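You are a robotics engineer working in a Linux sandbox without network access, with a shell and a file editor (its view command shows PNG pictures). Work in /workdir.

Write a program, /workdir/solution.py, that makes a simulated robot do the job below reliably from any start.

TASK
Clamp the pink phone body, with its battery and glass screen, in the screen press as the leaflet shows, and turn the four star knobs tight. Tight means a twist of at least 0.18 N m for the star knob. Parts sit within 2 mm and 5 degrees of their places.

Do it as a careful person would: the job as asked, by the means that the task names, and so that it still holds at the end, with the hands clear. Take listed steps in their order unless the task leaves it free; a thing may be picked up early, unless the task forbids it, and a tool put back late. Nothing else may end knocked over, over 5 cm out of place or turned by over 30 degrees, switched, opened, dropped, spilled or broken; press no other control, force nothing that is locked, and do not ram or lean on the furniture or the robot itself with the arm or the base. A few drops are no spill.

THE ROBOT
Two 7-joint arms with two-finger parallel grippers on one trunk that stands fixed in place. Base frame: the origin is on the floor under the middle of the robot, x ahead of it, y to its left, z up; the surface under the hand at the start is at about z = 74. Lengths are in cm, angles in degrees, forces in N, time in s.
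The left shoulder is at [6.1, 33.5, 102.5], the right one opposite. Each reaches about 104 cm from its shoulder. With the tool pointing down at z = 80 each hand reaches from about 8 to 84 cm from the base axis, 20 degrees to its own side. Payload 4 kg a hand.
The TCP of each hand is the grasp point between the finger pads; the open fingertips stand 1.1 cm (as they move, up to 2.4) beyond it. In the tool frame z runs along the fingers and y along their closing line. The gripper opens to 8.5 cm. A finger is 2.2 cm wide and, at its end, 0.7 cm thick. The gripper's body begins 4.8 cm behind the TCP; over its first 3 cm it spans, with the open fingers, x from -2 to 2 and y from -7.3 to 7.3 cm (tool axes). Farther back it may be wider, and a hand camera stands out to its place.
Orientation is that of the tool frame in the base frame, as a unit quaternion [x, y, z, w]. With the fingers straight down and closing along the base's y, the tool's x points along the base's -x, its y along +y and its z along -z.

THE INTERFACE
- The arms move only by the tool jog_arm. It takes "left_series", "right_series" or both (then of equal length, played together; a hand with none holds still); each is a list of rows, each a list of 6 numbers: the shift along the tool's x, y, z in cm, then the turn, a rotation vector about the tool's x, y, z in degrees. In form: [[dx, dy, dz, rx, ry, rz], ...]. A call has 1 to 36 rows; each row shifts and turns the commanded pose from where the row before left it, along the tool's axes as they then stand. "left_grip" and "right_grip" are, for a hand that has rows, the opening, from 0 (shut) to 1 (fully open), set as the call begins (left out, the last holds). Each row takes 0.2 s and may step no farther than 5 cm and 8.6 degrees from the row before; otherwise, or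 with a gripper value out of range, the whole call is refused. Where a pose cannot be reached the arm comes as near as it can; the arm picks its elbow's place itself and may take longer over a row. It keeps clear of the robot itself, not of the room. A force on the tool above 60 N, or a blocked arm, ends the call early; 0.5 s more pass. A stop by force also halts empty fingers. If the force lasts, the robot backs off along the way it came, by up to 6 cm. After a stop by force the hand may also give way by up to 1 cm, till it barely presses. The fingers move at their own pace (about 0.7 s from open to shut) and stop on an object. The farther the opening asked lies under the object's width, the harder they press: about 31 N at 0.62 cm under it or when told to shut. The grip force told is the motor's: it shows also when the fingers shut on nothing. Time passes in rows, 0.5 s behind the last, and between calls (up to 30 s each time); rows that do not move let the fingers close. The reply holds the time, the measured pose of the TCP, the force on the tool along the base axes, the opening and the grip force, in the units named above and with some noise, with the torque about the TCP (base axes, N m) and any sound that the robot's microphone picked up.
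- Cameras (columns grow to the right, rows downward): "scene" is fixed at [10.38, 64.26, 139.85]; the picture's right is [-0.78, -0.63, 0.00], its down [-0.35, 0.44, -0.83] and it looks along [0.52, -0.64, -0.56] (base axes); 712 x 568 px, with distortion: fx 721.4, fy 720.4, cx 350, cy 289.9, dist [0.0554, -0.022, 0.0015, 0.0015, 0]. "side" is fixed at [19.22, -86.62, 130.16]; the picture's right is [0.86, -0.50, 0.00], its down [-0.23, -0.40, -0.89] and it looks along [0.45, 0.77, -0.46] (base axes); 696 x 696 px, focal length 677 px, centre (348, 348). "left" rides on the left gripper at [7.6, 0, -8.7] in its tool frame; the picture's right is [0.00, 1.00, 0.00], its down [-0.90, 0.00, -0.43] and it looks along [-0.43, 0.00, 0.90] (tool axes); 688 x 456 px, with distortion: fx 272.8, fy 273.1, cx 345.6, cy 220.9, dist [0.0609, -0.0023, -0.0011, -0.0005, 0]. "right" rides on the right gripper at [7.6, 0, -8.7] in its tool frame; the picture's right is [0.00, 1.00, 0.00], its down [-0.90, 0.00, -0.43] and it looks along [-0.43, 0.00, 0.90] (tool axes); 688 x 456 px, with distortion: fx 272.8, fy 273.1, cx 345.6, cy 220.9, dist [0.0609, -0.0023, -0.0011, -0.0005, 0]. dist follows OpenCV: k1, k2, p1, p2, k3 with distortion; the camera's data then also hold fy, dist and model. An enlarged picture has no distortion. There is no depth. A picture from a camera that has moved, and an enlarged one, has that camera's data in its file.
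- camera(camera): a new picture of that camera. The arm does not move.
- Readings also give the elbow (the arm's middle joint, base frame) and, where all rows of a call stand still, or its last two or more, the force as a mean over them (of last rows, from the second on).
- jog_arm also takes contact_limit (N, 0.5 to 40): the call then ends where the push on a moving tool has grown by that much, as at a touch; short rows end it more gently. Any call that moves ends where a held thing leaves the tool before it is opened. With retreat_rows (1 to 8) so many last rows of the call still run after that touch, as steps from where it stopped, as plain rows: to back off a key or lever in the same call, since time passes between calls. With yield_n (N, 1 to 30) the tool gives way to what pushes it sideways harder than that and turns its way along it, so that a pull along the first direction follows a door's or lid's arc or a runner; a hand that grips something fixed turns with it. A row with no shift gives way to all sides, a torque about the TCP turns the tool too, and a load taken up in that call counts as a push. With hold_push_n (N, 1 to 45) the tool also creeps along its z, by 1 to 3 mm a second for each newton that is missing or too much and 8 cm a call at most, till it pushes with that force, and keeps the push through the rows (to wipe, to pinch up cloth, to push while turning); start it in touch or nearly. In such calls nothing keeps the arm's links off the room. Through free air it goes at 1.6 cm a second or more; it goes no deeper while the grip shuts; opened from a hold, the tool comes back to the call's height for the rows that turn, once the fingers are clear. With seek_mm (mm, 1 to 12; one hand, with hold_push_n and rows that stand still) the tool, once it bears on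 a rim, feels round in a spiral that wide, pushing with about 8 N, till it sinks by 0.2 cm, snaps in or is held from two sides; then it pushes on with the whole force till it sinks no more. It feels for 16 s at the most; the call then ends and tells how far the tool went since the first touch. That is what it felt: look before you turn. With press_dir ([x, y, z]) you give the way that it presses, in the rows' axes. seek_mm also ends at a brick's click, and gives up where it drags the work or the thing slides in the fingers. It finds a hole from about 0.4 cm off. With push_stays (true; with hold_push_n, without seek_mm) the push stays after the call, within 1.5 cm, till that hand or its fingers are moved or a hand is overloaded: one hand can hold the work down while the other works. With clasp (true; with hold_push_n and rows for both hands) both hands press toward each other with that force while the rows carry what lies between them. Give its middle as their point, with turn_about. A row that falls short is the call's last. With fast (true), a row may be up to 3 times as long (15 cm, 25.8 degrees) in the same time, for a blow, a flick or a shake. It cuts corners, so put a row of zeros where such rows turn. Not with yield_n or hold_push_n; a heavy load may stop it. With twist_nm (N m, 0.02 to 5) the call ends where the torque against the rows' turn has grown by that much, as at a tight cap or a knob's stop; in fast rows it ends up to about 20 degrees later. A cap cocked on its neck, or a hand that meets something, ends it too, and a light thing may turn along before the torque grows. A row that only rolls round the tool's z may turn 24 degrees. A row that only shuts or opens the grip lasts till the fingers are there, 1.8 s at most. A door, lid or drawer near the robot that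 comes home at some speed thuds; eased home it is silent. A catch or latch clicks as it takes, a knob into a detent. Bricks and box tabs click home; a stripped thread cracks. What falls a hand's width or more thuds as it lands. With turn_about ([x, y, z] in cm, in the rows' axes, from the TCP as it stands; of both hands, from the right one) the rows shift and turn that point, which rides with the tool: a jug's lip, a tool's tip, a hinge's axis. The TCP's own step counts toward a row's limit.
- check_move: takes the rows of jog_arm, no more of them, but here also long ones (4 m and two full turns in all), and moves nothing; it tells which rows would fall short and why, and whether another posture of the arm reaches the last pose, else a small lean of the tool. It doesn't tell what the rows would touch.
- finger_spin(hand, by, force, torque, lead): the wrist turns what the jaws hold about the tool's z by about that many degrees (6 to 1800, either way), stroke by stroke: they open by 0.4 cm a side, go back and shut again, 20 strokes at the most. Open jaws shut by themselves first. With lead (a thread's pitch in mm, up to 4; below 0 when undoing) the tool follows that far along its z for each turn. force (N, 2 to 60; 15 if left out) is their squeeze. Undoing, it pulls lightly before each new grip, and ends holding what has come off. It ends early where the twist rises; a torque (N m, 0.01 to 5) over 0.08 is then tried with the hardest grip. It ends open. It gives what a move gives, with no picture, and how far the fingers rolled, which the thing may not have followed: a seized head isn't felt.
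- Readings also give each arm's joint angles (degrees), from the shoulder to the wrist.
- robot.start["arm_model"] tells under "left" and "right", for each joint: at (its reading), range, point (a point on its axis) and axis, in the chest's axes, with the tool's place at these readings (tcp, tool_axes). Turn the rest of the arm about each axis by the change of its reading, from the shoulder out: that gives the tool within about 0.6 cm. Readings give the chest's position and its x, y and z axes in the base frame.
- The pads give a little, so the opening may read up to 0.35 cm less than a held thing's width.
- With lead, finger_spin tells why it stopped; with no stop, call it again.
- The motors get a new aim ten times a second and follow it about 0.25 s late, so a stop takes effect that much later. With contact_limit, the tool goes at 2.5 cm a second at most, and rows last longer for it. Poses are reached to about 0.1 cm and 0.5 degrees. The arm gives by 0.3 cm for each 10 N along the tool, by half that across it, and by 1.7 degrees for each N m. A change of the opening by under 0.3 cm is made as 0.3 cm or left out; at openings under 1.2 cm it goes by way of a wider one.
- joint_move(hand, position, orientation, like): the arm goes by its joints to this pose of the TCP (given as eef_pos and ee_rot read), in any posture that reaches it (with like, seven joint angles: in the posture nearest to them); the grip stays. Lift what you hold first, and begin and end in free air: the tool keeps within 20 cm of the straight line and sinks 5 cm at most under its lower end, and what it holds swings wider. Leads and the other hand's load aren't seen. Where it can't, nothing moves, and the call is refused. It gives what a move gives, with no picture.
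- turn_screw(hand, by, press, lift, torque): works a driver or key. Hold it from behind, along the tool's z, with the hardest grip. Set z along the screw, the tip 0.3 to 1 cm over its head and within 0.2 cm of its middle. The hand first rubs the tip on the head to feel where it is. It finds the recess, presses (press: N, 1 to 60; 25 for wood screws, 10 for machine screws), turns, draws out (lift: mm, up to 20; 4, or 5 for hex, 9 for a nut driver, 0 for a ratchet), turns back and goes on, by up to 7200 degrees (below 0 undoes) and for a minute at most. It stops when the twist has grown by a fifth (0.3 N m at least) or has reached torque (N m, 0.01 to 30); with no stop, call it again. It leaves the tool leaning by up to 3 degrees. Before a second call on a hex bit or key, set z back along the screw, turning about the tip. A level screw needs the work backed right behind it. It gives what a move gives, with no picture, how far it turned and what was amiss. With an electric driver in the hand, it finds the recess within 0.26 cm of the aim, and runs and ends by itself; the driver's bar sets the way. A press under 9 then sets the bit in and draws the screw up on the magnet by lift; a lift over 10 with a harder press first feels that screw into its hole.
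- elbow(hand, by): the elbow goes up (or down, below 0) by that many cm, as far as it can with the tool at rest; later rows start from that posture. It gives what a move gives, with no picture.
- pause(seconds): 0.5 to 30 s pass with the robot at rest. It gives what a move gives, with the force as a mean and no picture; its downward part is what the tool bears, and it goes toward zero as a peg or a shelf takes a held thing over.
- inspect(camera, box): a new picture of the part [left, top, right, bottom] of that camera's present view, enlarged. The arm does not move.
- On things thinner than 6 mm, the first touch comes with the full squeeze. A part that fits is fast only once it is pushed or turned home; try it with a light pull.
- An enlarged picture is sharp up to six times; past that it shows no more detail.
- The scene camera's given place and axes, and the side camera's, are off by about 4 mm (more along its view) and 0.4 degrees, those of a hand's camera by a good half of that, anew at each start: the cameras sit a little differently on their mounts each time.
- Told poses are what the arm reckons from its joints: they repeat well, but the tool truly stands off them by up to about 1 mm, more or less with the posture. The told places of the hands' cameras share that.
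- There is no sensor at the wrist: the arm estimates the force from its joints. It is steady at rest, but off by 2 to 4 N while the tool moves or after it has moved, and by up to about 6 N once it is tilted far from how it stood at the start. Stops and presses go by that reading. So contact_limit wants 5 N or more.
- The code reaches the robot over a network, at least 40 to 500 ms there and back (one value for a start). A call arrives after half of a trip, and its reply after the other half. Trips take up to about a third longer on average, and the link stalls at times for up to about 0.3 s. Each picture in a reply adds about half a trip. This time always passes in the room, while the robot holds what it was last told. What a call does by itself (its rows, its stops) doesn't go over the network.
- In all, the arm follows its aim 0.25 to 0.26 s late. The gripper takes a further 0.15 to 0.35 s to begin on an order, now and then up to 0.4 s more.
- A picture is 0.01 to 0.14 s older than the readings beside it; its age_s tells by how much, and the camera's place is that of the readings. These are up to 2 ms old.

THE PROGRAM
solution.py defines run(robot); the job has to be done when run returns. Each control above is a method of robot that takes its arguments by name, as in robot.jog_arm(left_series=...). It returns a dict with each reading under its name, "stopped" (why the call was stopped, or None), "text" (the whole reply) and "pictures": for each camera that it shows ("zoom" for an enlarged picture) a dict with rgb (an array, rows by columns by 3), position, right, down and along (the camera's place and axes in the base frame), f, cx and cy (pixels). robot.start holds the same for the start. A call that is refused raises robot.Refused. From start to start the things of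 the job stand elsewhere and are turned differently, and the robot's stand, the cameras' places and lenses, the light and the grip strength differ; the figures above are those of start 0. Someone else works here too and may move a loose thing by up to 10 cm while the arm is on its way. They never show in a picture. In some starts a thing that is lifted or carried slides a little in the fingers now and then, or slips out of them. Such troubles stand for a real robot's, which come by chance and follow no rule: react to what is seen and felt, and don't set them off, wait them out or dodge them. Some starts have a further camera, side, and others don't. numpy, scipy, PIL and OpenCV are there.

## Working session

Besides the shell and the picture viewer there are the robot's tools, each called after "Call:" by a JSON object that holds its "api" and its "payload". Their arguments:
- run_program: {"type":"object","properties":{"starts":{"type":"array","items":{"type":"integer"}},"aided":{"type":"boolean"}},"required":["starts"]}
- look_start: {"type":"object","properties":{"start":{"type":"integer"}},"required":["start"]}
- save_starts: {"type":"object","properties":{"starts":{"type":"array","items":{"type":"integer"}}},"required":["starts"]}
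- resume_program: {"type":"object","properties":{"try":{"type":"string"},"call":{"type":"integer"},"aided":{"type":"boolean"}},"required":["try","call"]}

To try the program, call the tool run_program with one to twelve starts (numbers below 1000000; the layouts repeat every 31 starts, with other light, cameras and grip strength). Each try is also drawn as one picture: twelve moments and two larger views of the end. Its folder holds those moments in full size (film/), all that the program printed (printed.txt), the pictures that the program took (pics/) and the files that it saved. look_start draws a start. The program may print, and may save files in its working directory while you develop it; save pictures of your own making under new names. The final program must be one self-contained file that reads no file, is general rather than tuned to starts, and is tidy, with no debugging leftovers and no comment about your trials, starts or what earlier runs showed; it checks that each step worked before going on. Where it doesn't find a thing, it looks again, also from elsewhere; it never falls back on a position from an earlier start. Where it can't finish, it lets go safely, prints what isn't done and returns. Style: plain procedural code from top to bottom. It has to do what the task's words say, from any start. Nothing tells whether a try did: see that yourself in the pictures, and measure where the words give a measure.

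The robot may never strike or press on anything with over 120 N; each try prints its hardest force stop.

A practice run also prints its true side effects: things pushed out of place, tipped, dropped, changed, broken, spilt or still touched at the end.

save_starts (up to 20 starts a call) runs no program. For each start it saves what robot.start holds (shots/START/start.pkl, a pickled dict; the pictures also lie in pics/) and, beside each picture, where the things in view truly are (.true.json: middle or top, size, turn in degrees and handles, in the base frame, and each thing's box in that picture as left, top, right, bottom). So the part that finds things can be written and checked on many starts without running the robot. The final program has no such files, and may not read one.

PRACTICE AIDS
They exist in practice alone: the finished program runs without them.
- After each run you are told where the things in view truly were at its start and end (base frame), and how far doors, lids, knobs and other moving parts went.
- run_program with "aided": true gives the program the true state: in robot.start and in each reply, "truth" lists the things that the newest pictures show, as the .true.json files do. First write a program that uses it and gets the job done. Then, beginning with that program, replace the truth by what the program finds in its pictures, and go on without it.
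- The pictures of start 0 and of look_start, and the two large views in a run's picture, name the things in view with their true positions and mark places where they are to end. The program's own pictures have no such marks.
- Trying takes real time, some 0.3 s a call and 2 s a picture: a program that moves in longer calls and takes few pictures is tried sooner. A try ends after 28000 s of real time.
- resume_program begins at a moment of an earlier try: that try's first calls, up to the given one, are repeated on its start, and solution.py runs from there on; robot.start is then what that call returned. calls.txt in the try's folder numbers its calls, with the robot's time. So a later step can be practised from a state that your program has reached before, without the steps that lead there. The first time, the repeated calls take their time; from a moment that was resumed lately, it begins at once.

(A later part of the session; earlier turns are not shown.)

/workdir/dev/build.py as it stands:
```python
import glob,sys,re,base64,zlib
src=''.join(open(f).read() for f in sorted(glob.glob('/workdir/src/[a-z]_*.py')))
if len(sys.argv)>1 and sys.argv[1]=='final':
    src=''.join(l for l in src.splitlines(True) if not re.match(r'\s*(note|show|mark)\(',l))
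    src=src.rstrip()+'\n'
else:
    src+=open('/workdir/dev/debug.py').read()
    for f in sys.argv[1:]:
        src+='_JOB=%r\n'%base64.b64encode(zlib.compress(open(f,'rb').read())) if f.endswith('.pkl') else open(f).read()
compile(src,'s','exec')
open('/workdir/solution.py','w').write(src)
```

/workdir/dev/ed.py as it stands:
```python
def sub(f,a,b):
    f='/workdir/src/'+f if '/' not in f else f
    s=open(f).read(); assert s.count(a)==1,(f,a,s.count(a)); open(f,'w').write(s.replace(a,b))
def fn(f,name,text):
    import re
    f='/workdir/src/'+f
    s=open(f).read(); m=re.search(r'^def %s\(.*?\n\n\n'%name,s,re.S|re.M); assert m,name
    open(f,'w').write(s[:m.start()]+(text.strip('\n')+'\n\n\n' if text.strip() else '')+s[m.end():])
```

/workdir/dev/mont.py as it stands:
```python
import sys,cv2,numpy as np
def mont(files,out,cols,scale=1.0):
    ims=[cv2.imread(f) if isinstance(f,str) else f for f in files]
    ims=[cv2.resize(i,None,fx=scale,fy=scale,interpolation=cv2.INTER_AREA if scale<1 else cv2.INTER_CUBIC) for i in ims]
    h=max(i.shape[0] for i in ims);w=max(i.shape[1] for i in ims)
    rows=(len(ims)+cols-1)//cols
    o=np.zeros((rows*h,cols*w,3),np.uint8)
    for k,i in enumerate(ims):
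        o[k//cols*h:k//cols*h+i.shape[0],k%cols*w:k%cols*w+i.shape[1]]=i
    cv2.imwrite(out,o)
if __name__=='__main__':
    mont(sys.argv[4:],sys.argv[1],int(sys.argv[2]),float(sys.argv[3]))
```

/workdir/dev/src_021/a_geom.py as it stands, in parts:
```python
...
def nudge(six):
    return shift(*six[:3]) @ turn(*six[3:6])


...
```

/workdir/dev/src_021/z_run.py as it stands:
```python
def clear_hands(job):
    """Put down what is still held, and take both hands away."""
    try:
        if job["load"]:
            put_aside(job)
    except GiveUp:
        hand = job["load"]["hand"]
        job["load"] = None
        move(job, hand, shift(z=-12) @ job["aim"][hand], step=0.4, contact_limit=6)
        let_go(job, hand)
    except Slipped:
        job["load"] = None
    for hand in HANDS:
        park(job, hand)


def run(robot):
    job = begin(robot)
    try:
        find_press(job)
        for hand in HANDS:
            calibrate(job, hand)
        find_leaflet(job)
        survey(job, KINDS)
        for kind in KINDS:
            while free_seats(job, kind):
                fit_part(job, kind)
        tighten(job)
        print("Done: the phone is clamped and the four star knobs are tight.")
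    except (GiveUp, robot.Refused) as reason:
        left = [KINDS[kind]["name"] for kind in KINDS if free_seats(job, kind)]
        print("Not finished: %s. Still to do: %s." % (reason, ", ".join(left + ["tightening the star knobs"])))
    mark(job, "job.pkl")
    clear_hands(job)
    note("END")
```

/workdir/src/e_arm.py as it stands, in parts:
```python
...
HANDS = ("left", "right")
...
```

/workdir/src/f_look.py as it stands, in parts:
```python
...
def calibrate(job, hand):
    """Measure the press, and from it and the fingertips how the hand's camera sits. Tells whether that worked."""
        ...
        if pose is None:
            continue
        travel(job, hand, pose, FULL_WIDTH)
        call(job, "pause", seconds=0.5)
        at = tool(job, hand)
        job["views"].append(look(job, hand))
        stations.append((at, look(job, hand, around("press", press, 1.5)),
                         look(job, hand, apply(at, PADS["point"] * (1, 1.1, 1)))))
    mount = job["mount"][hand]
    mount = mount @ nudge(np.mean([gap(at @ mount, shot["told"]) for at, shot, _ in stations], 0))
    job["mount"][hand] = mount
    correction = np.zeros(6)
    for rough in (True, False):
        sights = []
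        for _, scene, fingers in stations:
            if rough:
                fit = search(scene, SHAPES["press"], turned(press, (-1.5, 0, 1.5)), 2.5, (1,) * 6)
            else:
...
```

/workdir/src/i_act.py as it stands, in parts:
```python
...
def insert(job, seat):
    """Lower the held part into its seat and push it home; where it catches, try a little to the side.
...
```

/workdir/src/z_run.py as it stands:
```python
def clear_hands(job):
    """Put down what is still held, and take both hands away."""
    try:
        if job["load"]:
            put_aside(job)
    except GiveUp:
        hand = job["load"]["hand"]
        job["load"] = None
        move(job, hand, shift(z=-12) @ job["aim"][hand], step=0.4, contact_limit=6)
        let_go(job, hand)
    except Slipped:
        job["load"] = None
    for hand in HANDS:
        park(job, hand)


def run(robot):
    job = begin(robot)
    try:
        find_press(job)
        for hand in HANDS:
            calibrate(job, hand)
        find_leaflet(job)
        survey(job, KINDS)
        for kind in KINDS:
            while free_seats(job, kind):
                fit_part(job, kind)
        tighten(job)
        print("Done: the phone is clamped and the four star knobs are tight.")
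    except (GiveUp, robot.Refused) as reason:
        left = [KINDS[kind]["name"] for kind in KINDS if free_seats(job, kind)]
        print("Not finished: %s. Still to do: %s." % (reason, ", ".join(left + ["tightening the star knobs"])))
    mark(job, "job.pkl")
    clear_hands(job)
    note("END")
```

```bash
cd /workdir; cat src/a_geom.py src/c_parts.py; cat dev/debug.py; cat dev/p5.py
```

```text
"""Assemble the phone in the screen press and tighten its four star knobs.

Lengths are in cm and angles in degrees. A pose is a 4 x 4 matrix. A part's
own frame has its origin in the middle of its foot, with z upward.
"""
from functools import lru_cache

import cv2
import numpy as np
from scipy.optimize import least_squares
from scipy.spatial.transform import Rotation


class GiveUp(Exception):
    """The job cannot be carried on."""


class Awkward(Exception):
    """The part cannot be put in its place with the grip that it is held in."""


class Slipped(Exception):
    """The hand has lost the part that it held."""


# ---------------------------------------------------------------- poses

def shift(x=0.0, y=0.0, z=0.0):
    pose = np.eye(4)
    pose[:3, 3] = x, y, z
    return pose


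def turn(x=0.0, y=0.0, z=0.0):
    pose = np.eye(4)
    pose[:3, :3] = cv2.Rodrigues(np.radians(np.array([x, y, z], float)))[0]
    return pose


def nudge(six):
    return shift(*six[:3]) @ turn(*six[3:6])


def inv(pose):
    return np.linalg.inv(pose)


def gap(a, b):
    """Shift and rotation vector that lead from pose a to pose b, in a's axes."""
    step = inv(a) @ b
    return np.r_[step[:3, 3], Rotation.from_matrix(step[:3, :3]).as_rotvec(degrees=True)]


def apply(pose, points):
    return np.asarray(points, float) @ pose[:3, :3].T + pose[:3, 3]


def norm(v):
    return np.linalg.norm(v, axis=-1)


def unit(v):
    return v / np.maximum(norm(v), 1e-9)[..., None]


def wrap(angle, period=360.0):
    return (angle + period / 2) % period - period / 2


def bearing(v):
    return float(np.degrees(np.arctan2(v[1], v[0])))


def yaw_of(pose):
    return bearing(pose[:, 0])


def tilt_of(pose):
    return float(np.degrees(np.arccos(np.clip(pose[2, 2], -1, 1))))


def apart(a, b):
    return float(norm(a[:2, 3] - b[:2, 3]))


def turned(pose, angles):
    return [pose @ turn(z=angle) for angle in angles]


def level(pose, z):
    return shift(pose[0, 3], pose[1, 3], z) @ turn(z=yaw_of(pose))


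# ---------------------------------------------------------------- the parts

PLATE_TOP, MAT_TOP, PIN_TOP, GUIDE_TOP, STUD_TOP = 1.4, 1.6, 2.3, 3.8, 5.9
BENCH, RACK_TOP, LEAFLET_SLOPE = 74.0, 1.0, 62.0
CORNERS = ((1, 1), (-1, 1), (-1, -1), (1, -1))
STUDS = [(3.6 * sx, 4.8 * sy) for sx, sy in CORNERS]
GUIDE_AT = (5.95, 2.65)
GUIDE_HOLES = ((-0.7, 0.8), (0.8, -0.7))
PINS = [(sx * (GUIDE_AT[0] + x), sy * (GUIDE_AT[1] + y)) for sx, sy in CORNERS for x, y in GUIDE_HOLES]

MAT = solid([(oblong(6.1, 2.8), PLATE_TOP), (oblong(6.1, 2.8), MAT_TOP)], RED)
SHAPES = {
    "press": join(
        solid([(oblong(9.4, 6.1), 0.2), (oblong(9.5, 6.2), 0.3), (oblong(9.5, 6.2), 1.3),
               (oblong(9.4, 6.1), PLATE_TOP)], ANY),
        MAT,
        *[solid([(circle(0.3, x, y, 12), PLATE_TOP), (circle(0.3, x, y, 12), STUD_TOP - 0.2),
                 (circle(0.2, x, y, 12), STUD_TOP)], ANY) for x, y in STUDS]),
    "guide": join(
        solid([(ell(0.015), 0.015), (ell(0.015), 2.385)], ORANGE, spacing=0.15),
        *[patch(circle(0.26, x, y), 2.4, DARK) for x, y in GUIDE_HOLES],
        *[underside(circle(0.26, x, y), DARK) for x, y in GUIDE_HOLES]),
    "body": join(
        solid([(oblong(6.1, 2.8, 0.6), 0), (oblong(6.2, 2.9, 0.7), 0.1),
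               (oblong(6.2, 2.9, 0.7), 0.7)], PINK),
        patch(oblong(1.5, 2.4, 0, 4.2), 0.7, GREEN), patch(oblong(0.45, 2.2, 0, -5.4), 0.7, GREEN)),
    "battery": join(
        solid([(oblong(3.5, 2.0, 0.1), 0.02), (oblong(3.5, 2.0, 0.1), 0.38)], DARK),
        patch(oblong(3.42, 0.49, 0, 0, 1.44), 0.4, LIGHT),
        patch(oblong(1.55, 0.43, 0, -1.55, -1.18), 0.4, LIGHT)),
    "glass": join(
        solid([(oblong(6.2, 2.9, 0.7), 0), (oblong(6.2, 2.9, 0.7), 0.25)], DARK),
        *[patch(oblong(0.08, 1.08, 0, x), 0.3, LIGHT) for x in (-5.55, 5.55)]),
    "foam": solid([(oblong(6.15, 2.85, 0.7), 0), (oblong(6.15, 2.85, 0.7), 0.6)], GREEN),
    "plate": solid([(oblong(6.2, 2.9, 0.7), 0.03), (oblong(6.2, 2.9, 0.7), 0.97)], ANY, creased=True),
    "bar": join(
        solid([(oblong(6.0, 0.9, 0.2), 0), (oblong(6.0, 0.9, 0.2), 1.0)], ANY, creased=True),
        *[patch(circle(0.38, x), 1.0, DARK) for x in (-4.8, 4.8)],
        *[underside(circle(0.38, x), DARK) for x in (-4.8, 4.8)]),
    "knob": join(
        solid([(circle(1.345, count=48, lobe=0.11), 0.9), (circle(1.345, count=48, lobe=0.11), 1.75),
               (circle(1.22, count=48, lobe=0.1), 2.0)], DARK),
        patch(circle(1.22, count=48, lobe=0.1), 2.0, ANY),
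        solid([(circle(0.71), 0), (circle(0.71), 0.9)], ANY),
        underside(circle(0.71), ORANGE), underside(circle(0.33), DARK)),
}

# A skin is the outside of a part that has one tone; of the press, it is the rubber mat.
TONES = {"press": 42, "guide": 60, "body": 6, "battery": "dark", "glass": "dark", "foam": 175,
         "plate": -117, "bar": "grey", "knob": "dark"}
SKINS = {kind: subset(shape, (shape["face1"] != shape["face2"]).any(1)) for kind, shape in SHAPES.items()}
SKINS["press"] = MAT
# Over the dark inside of the phone, the battery and the glass can be lighter than their ground.
HUELESS = {kind: dict(shape, hue=shape["hue"] * shape["marked"][:, None]) for kind, shape in SHAPES.items()}
OVER_PRESS = dict(SHAPES, battery=HUELESS["battery"], glass=HUELESS["glass"])
BRASS, CELL = 78, 0.25

LEAFLET = moved(join(patch(oblong(21.0, 14.85, 0, 0, 14.85), 0, LIGHT, 1.0),
                     patch(oblong(5.3, 3.45, 0, 12.7, 4.6), 0, DARK, 0.5),
                     patch(oblong(1.5, 1.6, 0, 12.7, 4.6), 0, BLUE, 0.5)), turn(x=LEAFLET_SLOPE))
PADS = join(*[solid([(oblong(1.1, 0.39, 0, 0, y), -2.6), (oblong(1.1, 0.39, 0, 0, y), 1.15)],
                    DARK, spacing=0.1) for y in (-4.675, 4.675)])
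PADS = subset(PADS, (PADS["point"][:, 2] > -2.2)
              & ((abs(PADS["point"][:, 1]) < 4.6) | (PADS["point"][:, 2] > 0.4)))

# size: the box round it; period: the turn after which it looks the same; width: between the jaws;
# side: the heights between which the jaws can bear; tips: the fingertips' height over its foot;
# entry: the height in the press at which it meets its seat; play: the room that it has there;
# pushes: the forces with which it is seated, one after the other as far as needed.
KINDS = {
    "guide": dict(name="corner guide", size=(2.6, 2.6, 2.4), period=360, width=2.6, side=(0.0, 2.4),
                  tips=0.9, entry=PIN_TOP, play=0.07, pushes=(12, 22, 34)),
    "body": dict(name="phone body", size=(12.4, 5.8, 0.7), period=360, width=5.8, side=(0.1, 0.7),
                 tips=0.05, entry=GUIDE_TOP, play=0.06, pushes=(6, 10)),
    "battery": dict(name="battery", size=(7.0, 4.0, 0.4), period=360, width=4.0, side=(0.0, 0.4),
                    tips=0.12, entry=MAT_TOP + 0.7, play=0.1, pushes=()),
    "glass": dict(name="glass screen", size=(12.4, 5.8, 0.3), period=180, width=5.8, side=(0.0, 0.3),
                  tips=0.0, entry=GUIDE_TOP, play=0.06, pushes=(5,)),
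    "foam": dict(name="foam pad", size=(12.3, 5.7, 0.6), period=180, width=5.7, side=(0.0, 0.6),
                 tips=0.12, entry=GUIDE_TOP, play=0.1, pushes=()),
    "plate": dict(name="pressure plate", size=(12.4, 5.8, 1.0), period=180, width=5.8, side=(0.0, 1.0),
                  tips=0.22, entry=GUIDE_TOP, play=0.06, pushes=(6, 10)),
    "bar": dict(name="cross bar", size=(12.0, 1.8, 1.0), period=180, width=1.8, side=(0.0, 1.0),
                tips=0.22, entry=STUD_TOP, play=0.12, pushes=(7, 14)),
    "knob": dict(name="star knob", size=(2.8, 2.8, 2.0), period=60, width=2.8, side=(0.9, 1.75),
                 tips=0.55, entry=STUD_TOP, play=0.1, pushes=()),
}

HOVER, LET_GO, KNOB_OPEN, REGRIP = 1.5, 0.8, 3.6, 28.0
FEELING = np.array([(0, 0), (0, 0), (1, 0), (-1, 0), (0, 1), (0, -1), *CORNERS,
                    (2.5, 0), (-2.5, 0), (0, 2.5), (0, -2.5)])

SEATS = {
    "guide": [shift(sx * GUIDE_AT[0], sy * GUIDE_AT[1], PLATE_TOP) @ turn(z=90 * k)
              for k, (sx, sy) in enumerate(CORNERS)],
    "body": [shift(z=MAT_TOP)],
    "battery": [shift(-1.2, 0, MAT_TOP + 0.3)],
    "glass": [shift(z=MAT_TOP + 0.7)],
    "foam": [shift(z=MAT_TOP + 1.0)],
    "plate": [shift(z=MAT_TOP + 1.6)],
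    "bar": [shift(x, 0, MAT_TOP + 2.6) @ turn(z=90) for x in (-3.6, 3.6)],
    "knob": [shift(*STUDS[k], MAT_TOP + 3.6) for k in (1, 3, 0, 2)],
}



# ======== development only
import pickle as _pk, time as _tm, os as _os
np.set_printoptions(precision=2,suppress=True,linewidth=220)
_D={'n':0,'k':0,'log':[],'t':_tm.time(),'clock':0}
def note(*a):
    line=' '.join(['[%d %.0fs]'%(_D['n'],_D['clock'])]+[str(round(float(x),2) if isinstance(x,(float,np.floating)) else x) for x in a])
    open('log.txt','a').write(line+'\n')
    if isinstance(a[0],str) and a[0].isupper() and a[0] not in('PLAN','PLACED'): _D['log'].append(line[:90])
def finish():
    print('; '.join(_D['log'])[-600:],'cpu %.0f real %.0f'%(_tm.process_time(),_tm.time()-_D['t']))
def show(tag,shot,*fits):
    img=np.clip(shot['rgb'][:,:,::-1]*1.2,0,255).astype(np.uint8).copy()
    for fit in fits:
        for m in fit['matches']:
            if m['shot']['rgb'] is not shot['rgb']: continue
            px=project(m['shot'],apply(fit['pose'],m['point']))[0];a=agreement(m,fit['pose'],.09)
            for p,w in zip(px,a): cv2.circle(img,(int(p[0]*16),int(p[1]*16)),16,(0,255,0) if w>.5 else (255,0,255),-1,cv2.LINE_AA,4)
    cv2.putText(img,'%d %s %s'%(_D['n'],tag,' '.join('%.2f'%f['share'] for f in fits)),(5,20),0,.7,(0,255,255),2)
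    _D['k']+=1
    cv2.imwrite('dbg_%04d_%s.jpg'%(_D['n'],tag.replace(' ','_')),img)
_call=call
def call(job,control,**arguments):
    r=_call(job,control,**arguments);_D['n']+=1;_D['clock']=r.get('clock',_D['clock'])
    extra=[l for l in r['text'].split('\n') if not l.startswith(('left_','right_','chest','clock','left joints','right joints'))] if control not in('inspect','camera') else []
    if extra: note('   <%s>'%control,' | '.join(extra)[:300])
    return r
def mark(job,name=None):
    if 'shots' in job: job=dict(job,shots=[dict(s,rgb=cv2.imencode('.jpg',np.clip(s['rgb'],0,255).astype(np.uint8),[1,95])[1]) for s in job['shots']])
    _pk.dump({k:v for k,v in job.items() if k not in('robot','now')},open(name or 'job_%04d.pkl'%_D['n'],'wb'))
def resumed(robot):
    import base64,zlib
    job=_pk.loads(zlib.decompress(base64.b64decode(_JOB)));job.update(robot=robot,now=robot.start)
    for h in HANDS: job['aim'][h]=tool(job,h)
    return job
_run=run
def run(robot):
    _run(robot);finish()
from core import *
j=pickle.load(open(sys.argv[1],'rb'))
for part in j['loose']:
    t=time.time();p=plan_push(j,part)
    print(part['kind'],part['pose'][:3,3],part.get('askew'),p and (p[0],p[1][:3,3],round(180-tilt_of(p[1])),p[2]),round(time.time()-t,1))
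```

```bash
cd /workdir; python - <<'E'
import sys; sys.path.insert(0,'dev')
from ed import *
sub('z_run.py','''        for hand in HANDS:
            calibrate(job, hand)
''','')
sub('f_look.py','''    mount = job["mount"][hand]
    mount = mount @ nudge(np.mean''','''    if len(stations) < 2:
        return False
    mount = job["mount"][hand]
    mount = mount @ nudge(np.mean''')
E
python dev/build.py final
ls runs/027_start44 | grep -E "0(5|6|7|8|9)[0-9][0-9]" | tr '\n' ' ' | cut -c1-2500; echo; grep -nE "DROP|ASIDE|fallen|PUSH|PLAN |MISSED|SLIPPED" runs/027_start44/log.txt | tail -n 22 | cut -c1-150; ls runs/027_start40 | tail -n 22 | tr '\n' ' '; cat runs/027_start50/printed.txt | cut -c1-300; tail -n 8 runs/027_start50/calls.txt | cut -c1-200
```

```text
dbg_0527_fallen0_battery.jpg dbg_0527_fallen1_battery.jpg dbg_0527_fallen2_battery.jpg dbg_0530_askew_battery.jpg dbg_0538_held_battery.jpg dbg_0540_held_battery.jpg dbg_0563_fallen0_battery.jpg dbg_0563_fallen1_battery.jpg dbg_0563_fallen2_battery.jpg dbg_0565_askew_battery.jpg dbg_0573_held_battery.jpg dbg_0575_held_battery.jpg dbg_0600_scan.jpg dbg_0601_sight_battery.jpg dbg_0603_scan.jpg dbg_0605_scan.jpg dbg_0606_sight_battery.jpg dbg_0607_sight_battery.jpg dbg_0610_scan.jpg dbg_0612_scan.jpg dbg_0615_scan.jpg dbg_0616_sight_battery.jpg dbg_0619_scan.jpg dbg_0621_scan.jpg dbg_0622_sight_battery.jpg dbg_0625_scan.jpg dbg_0626_sight_battery.jpg dbg_0628_scan.jpg dbg_0629_sight_battery.jpg dbg_0630_sight_battery.jpg dbg_0632_scan.jpg dbg_0633_sight_battery.jpg dbg_0636_scan.jpg dbg_0638_scan.jpg dbg_0640_scan.jpg dbg_0641_sight_battery.jpg dbg_0643_scan.jpg dbg_0645_scan.jpg dbg_0646_sight_battery.jpg dbg_0649_scan.jpg dbg_0650_sight_battery.jpg dbg_0651_sight_battery.jpg dbg_0843_scan.jpg dbg_0844_sight_battery.jpg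 dbg_0846_scan.jpg dbg_0847_sight_battery.jpg dbg_0848_sight_battery.jpg dbg_0851_scan.jpg dbg_0853_scan.jpg dbg_0856_scan.jpg dbg_0857_sight_battery.jpg dbg_0860_scan.jpg dbg_0862_scan.jpg dbg_0863_sight_battery.jpg dbg_0864_sight_battery.jpg dbg_0867_scan.jpg dbg_0868_sight_battery.jpg dbg_0870_scan.jpg dbg_0871_sight_battery.jpg dbg_0872_sight_battery.jpg dbg_0874_scan.jpg dbg_0875_sight_battery.jpg dbg_0878_scan.jpg dbg_0880_scan.jpg dbg_0882_scan.jpg dbg_0883_sight_battery.jpg dbg_0885_scan.jpg dbg_0887_scan.jpg dbg_0888_sight_battery.jpg dbg_0889_sight_battery.jpg dbg_0892_scan.jpg dbg_0893_sight_battery.jpg dbg_0894_sight_battery.jpg job_0527.pkl job_0563.pkl job_0840.pkl loc_0501.pkl loc_0508.pkl loc_0515.pkl loc_0521.pkl loc_0527.pkl loc_0551.pkl loc_0557.pkl loc_0563.pkl loc_0586.pkl loc_0592.pkl loc_0598.pkl loc_0658.pkl loc_0664.pkl loc_0670.pkl loc_0676.pkl loc_0682.pkl loc_0688.pkl loc_0695.pkl loc_0701.pkl loc_0707.pkl loc_0713.pkl loc_0719.pkl loc_0726.pkl loc_0732.pkl loc_0738.pkl loc_0744.pkl loc_0750.pkl loc_0757.pkl loc_0763.pkl loc_0770.pkl loc_0777.pkl loc_0783.pkl loc_0789.pkl loc_0795.pkl loc_0802.pkl loc_0808.pkl loc_0815.pkl loc_0821.pkl loc_0827.pkl loc_0834.pkl loc_0840.pkl loc_0901.pkl loc_0907.pkl loc_0913.pkl loc_0919.pkl loc_0925.pkl loc_0932.pkl loc_0938.pkl loc_0945.pkl loc_0951.pkl loc_0957.pkl loc_0963.pkl loc_0969.pkl loc_0976.pkl loc_0983.pkl loc_0989.pkl loc_0995.pkl 

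94:[262 430s]   fallen guide [ 55.71 -14.28  73.97] 0 -128 0.93 0.91 0.91 [-0.  -0.   0.  -0.3  0.1 -0.1]
95:[262 430s] PLAN guide left [-0.    0.3  -3.33  0.    0.   90.  ] 4.0 [ 55.71 -14.28  73.96] 0 ['seat']
99:[274 459s] DROP guide 13
100:[275 460s] SLIPPED guide [ 57.39 -12.8   83.38]
102:[290 489s]   fallen guide [ 57.35 -12.72  73.99] 1 0 0.91 0.88 0.89 [ 0.  -0.   0.   0.2 -0.2  0.1]
103:[290 489s] PLAN guide right [-0.    0.3  -3.33  0.    0.   90.  ] 4.0 [ 57.35 -12.72  73.96] 0 ['seat']
117:[315 529s] PLAN body left [  -0.     -0.     -2.03   -0.     -0.   -180.  ] 7.2 [46.89 23.67 74.97] 0 ['seat']
121:[327 551s] DROP body 13
122:[328 553s] SLIPPED body [54.84  9.84 83.03]
124:[342 575s]   fallen body [53.25 11.18 76.73] 12 -48 0.79 0.82 0.67 [-0.   0.   0.   0.1 -0.1 -0. ]
125:[342 575s] PLAN body left [  -0.     -0.     -2.03   -0.     -0.   -180.  ] 7.2 [53.25 11.18 76.73] 12 []
129:[352 595s] ASIDE body [44.45 -2.   74.05] 0 0.0
131:[358 605s] PLAN body left [  -0.     -0.     -2.03   -0.     -0.   -180.  ] 7.2 [44.52 -1.99 73.97] 0 ['seat']
145:[383 638s] PLAN battery left [  -0.     -0.     -2.41   -0.     -0.   -180.  ] 5.4 [47.96 14.68 74.96] 0 ['seat']
149:[394 656s] DROP battery 14
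150:[395 658s] SLIPPED battery [52.16 10.16 83.41]
173:[527 920s]   fallen battery [53.06 -1.19 76.97] 65 90 0.59 0.47 0.32 [  1.8   4.6   6.8  -2.6 -15.6 154.8]
174:[527 920s] PLAN battery left [ 0.    3.51 -0.2  90.    0.   -0.  ] 1.8 [53.06 -1.19 76.97] 65 []
178:[538 946s] ASIDE battery [44.45 -2.   75.52] 48 0.0
181:[563 995s]   fallen battery [52.98  0.4  80.05] 79 -108 0.61 0.59 0.61 [ -1.4  -2.    6.2   4.1   2.5 -58.1]
182:[563 995s] PLAN battery right [ -0.84  -3.62  -0.2  -84.92  35.18 -35.18] 1.8 [52.98  0.4  80.05] 79 []
186:[573 1016s] ASIDE battery [44.47  1.97 75.52] 48 0.0
loc_0415.pkl loc_0424.pkl loc_0430.pkl loc_0439.pkl loc_0445.pkl loc_0454.pkl loc_0460.pkl loc_0466.pkl loc_0475.pkl loc_0481.pkl loc_0487.pkl loc_0496.pkl loc_0502.pkl loc_0511.pkl loc_0517.pkl loc_0523.pkl loc_0532.pkl loc_0538.pkl log.txt pics printed.txt solution.py Not finished: there is no room to set the phone body down. Still to do: phone body, battery, glass screen, foam pad, pressure plate, cross bar, star knob, tightening the star knobs.
post drop:gui asid drop:gui asid asid drop:gui drop:bod nopl end cpu 183 real 1069
533 861.1 s jog_arm
534 862.6 s jog_arm
535 864.1 s jog_arm
536 864.2 s inspect
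537 866.2 s jog_arm
538 867.8 s jog_arm
539 869.4 s jog_arm
540 872.8 s jog_arm
```

```bash
cd /workdir; R=runs/027_start44; python dev/mont.py view/a.png 3 0.75 $R/dbg_0527_fallen1_battery.jpg $R/dbg_0538_held_battery.jpg $R/dbg_0563_fallen1_battery.jpg $R/dbg_0573_held_battery.jpg $R/dbg_0601_sight_battery.jpg $R/dbg_0600_scan.jpg runs/027_start40/dbg_0538_fallen?_battery.jpg; sed -n 150,173p $R/log.txt | cut -c1-130;  grep -nE "DROP|ASIDE|fallen|PUSH|PLAN|MISSED|SLIPPED|not there" runs/027_start40/log.txt | tail -n 24 | cut -c1-150
```

```text
[395 658s] SLIPPED battery [52.16 10.16 83.41]
[397 660s] UNSEATED battery
[409 678s]   not there battery [60.36  1.2  76.29]
[415 690s]   not there battery [50.16  7.2  74.15]
[418 697s]   sight battery [50.15  7.25 73.97] [-0.02 -0.06 -1.    0.   -0.    0.15] 0.47 0.05 46.09 1.0
[419 697s]   sight battery [50.15  7.24 73.97] [  0.05   0.02  -0.01  -0.    -0.   179.86] 0.46 0.06 46.09 1.0
[424 706s]   sight battery [49.83  7.45 74.97] [-0.2   0.09  0.01  0.   -0.   -0.33] 0.37 0.12 46.09 0.95
[425 706s]   sight battery [50.16  7.2  73.96] [  0.03   0.01  -0.01   0.02   0.   179.94] 0.45 0.06 46.09 1.0
[434 729s]   sight battery [50.13  7.23 73.97] [-0.61  0.05 -1.    0.    0.    0.2 ] 0.48 0.07 43.9 1.0
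[435 729s]   sight battery [50.13  7.23 73.97] [-0.02  0.04 -0.02  0.    0.    0.17] 0.47 0.07 43.9 1.0
[441 742s]   sight battery [50.15  7.22 73.96] [  0.07   0.57  -0.99   0.01  -0.02 179.71] 0.59 0.26 46.09 1.0
[442 742s]   sight battery [50.15  7.21 73.96] [-0.01 -0.02 -0.01 -0.01 -0.   -0.14] 0.59 0.27 46.09 1.0
[446 751s]   sight battery [50.09  7.22 73.96] [ 0.   -0.03 -0.   -0.01 -0.01  0.26] 0.49 0.17 46.09 1.0
[449 757s]   sight battery [50.06  7.17 73.96] [ 0.33  0.66 -0.99  0.    0.01  0.34] 0.55 0.22 45.46 1.0
[450 757s]   sight battery [50.05  7.17 73.96] [ 0.04  0.   -0.01 -0.    0.01  0.36] 0.55 0.23 46.02 1.0
[453 762s]   sight battery [50.11  7.16 73.96] [  0.01   0.02  -0.01   0.01  -0.01 180.  ] 0.47 0.06 46.09 1.0
[461 781s]   sight battery [50.08  7.22 73.96] [ 0.07 -0.03 -0.02  0.    0.01  0.45] 0.45 0.11 46.02 1.0
[466 792s]   sight battery [50.01  6.9  73.96] [-0.01 -0.01  0.    0.    0.    2.07] 0.45 0.23 27.83 0.95
[470 800s]   sight battery [50.07  7.16 73.96] [-0.    0.    0.   -0.   -0.01  0.29] 0.53 0.23 46.09 1.0
[482 821s]   not there battery [50.15  7.18 74.15]
[495 851s]   not there battery [60.43  1.27 76.08]
[501 862s]   not there battery [50.17  7.18 74.22]
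[521 907s]   not there battery [46.25 -7.05 77.64]
[527 920s]   fallen battery [53.06 -1.19 76.97] 65 90 0.59 0.47 0.32 [  1.8   4.6   6.8  -2.6 -15.6 154.8]
140:[373 568s] DROP battery 11
141:[374 570s] SLIPPED battery [57.05 20.01 83.39]
143:[388 590s]   not there battery [54.82 10.91 78.55]
144:[394 602s]   not there battery [60.51 11.16 76.23]
146:[397 609s] NOPLAN battery
147:[409 627s]   not there battery [54.78 11.15 78.6 ]
148:[415 639s]   not there battery [60.49 11.18 76.07]
150:[418 646s] NOPLAN battery
151:[430 664s]   not there battery [60.45 11.16 76.25]
153:[433 672s] NOPLAN battery
154:[445 689s]   not there battery [60.46 11.14 76.12]
156:[448 697s] NOPLAN battery
157:[460 714s]   not there battery [60.44 11.18 76.35]
158:[466 725s]   not there battery [67.82 32.34 78.06]
160:[469 731s] NOPLAN battery
161:[481 750s]   not there battery [68.32 33.04 77.13]
162:[487 761s]   not there battery [60.46 11.15 76.1 ]
164:[490 768s] NOPLAN battery
165:[502 787s]   not there battery [60.46 11.16 76.06]
167:[505 794s] NOPLAN battery
168:[517 812s]   not there battery [60.48 11.18 76.11]
169:[523 824s]   not there battery [67.84 32.22 78.15]
171:[526 832s] NOPLAN battery
172:[538 850s]   fallen battery [56.88 21.16 74.87] 15 -41 0.82 0.83 0.79 [-0.   0.  -0.   0.5 -0.1 -0. ]
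```

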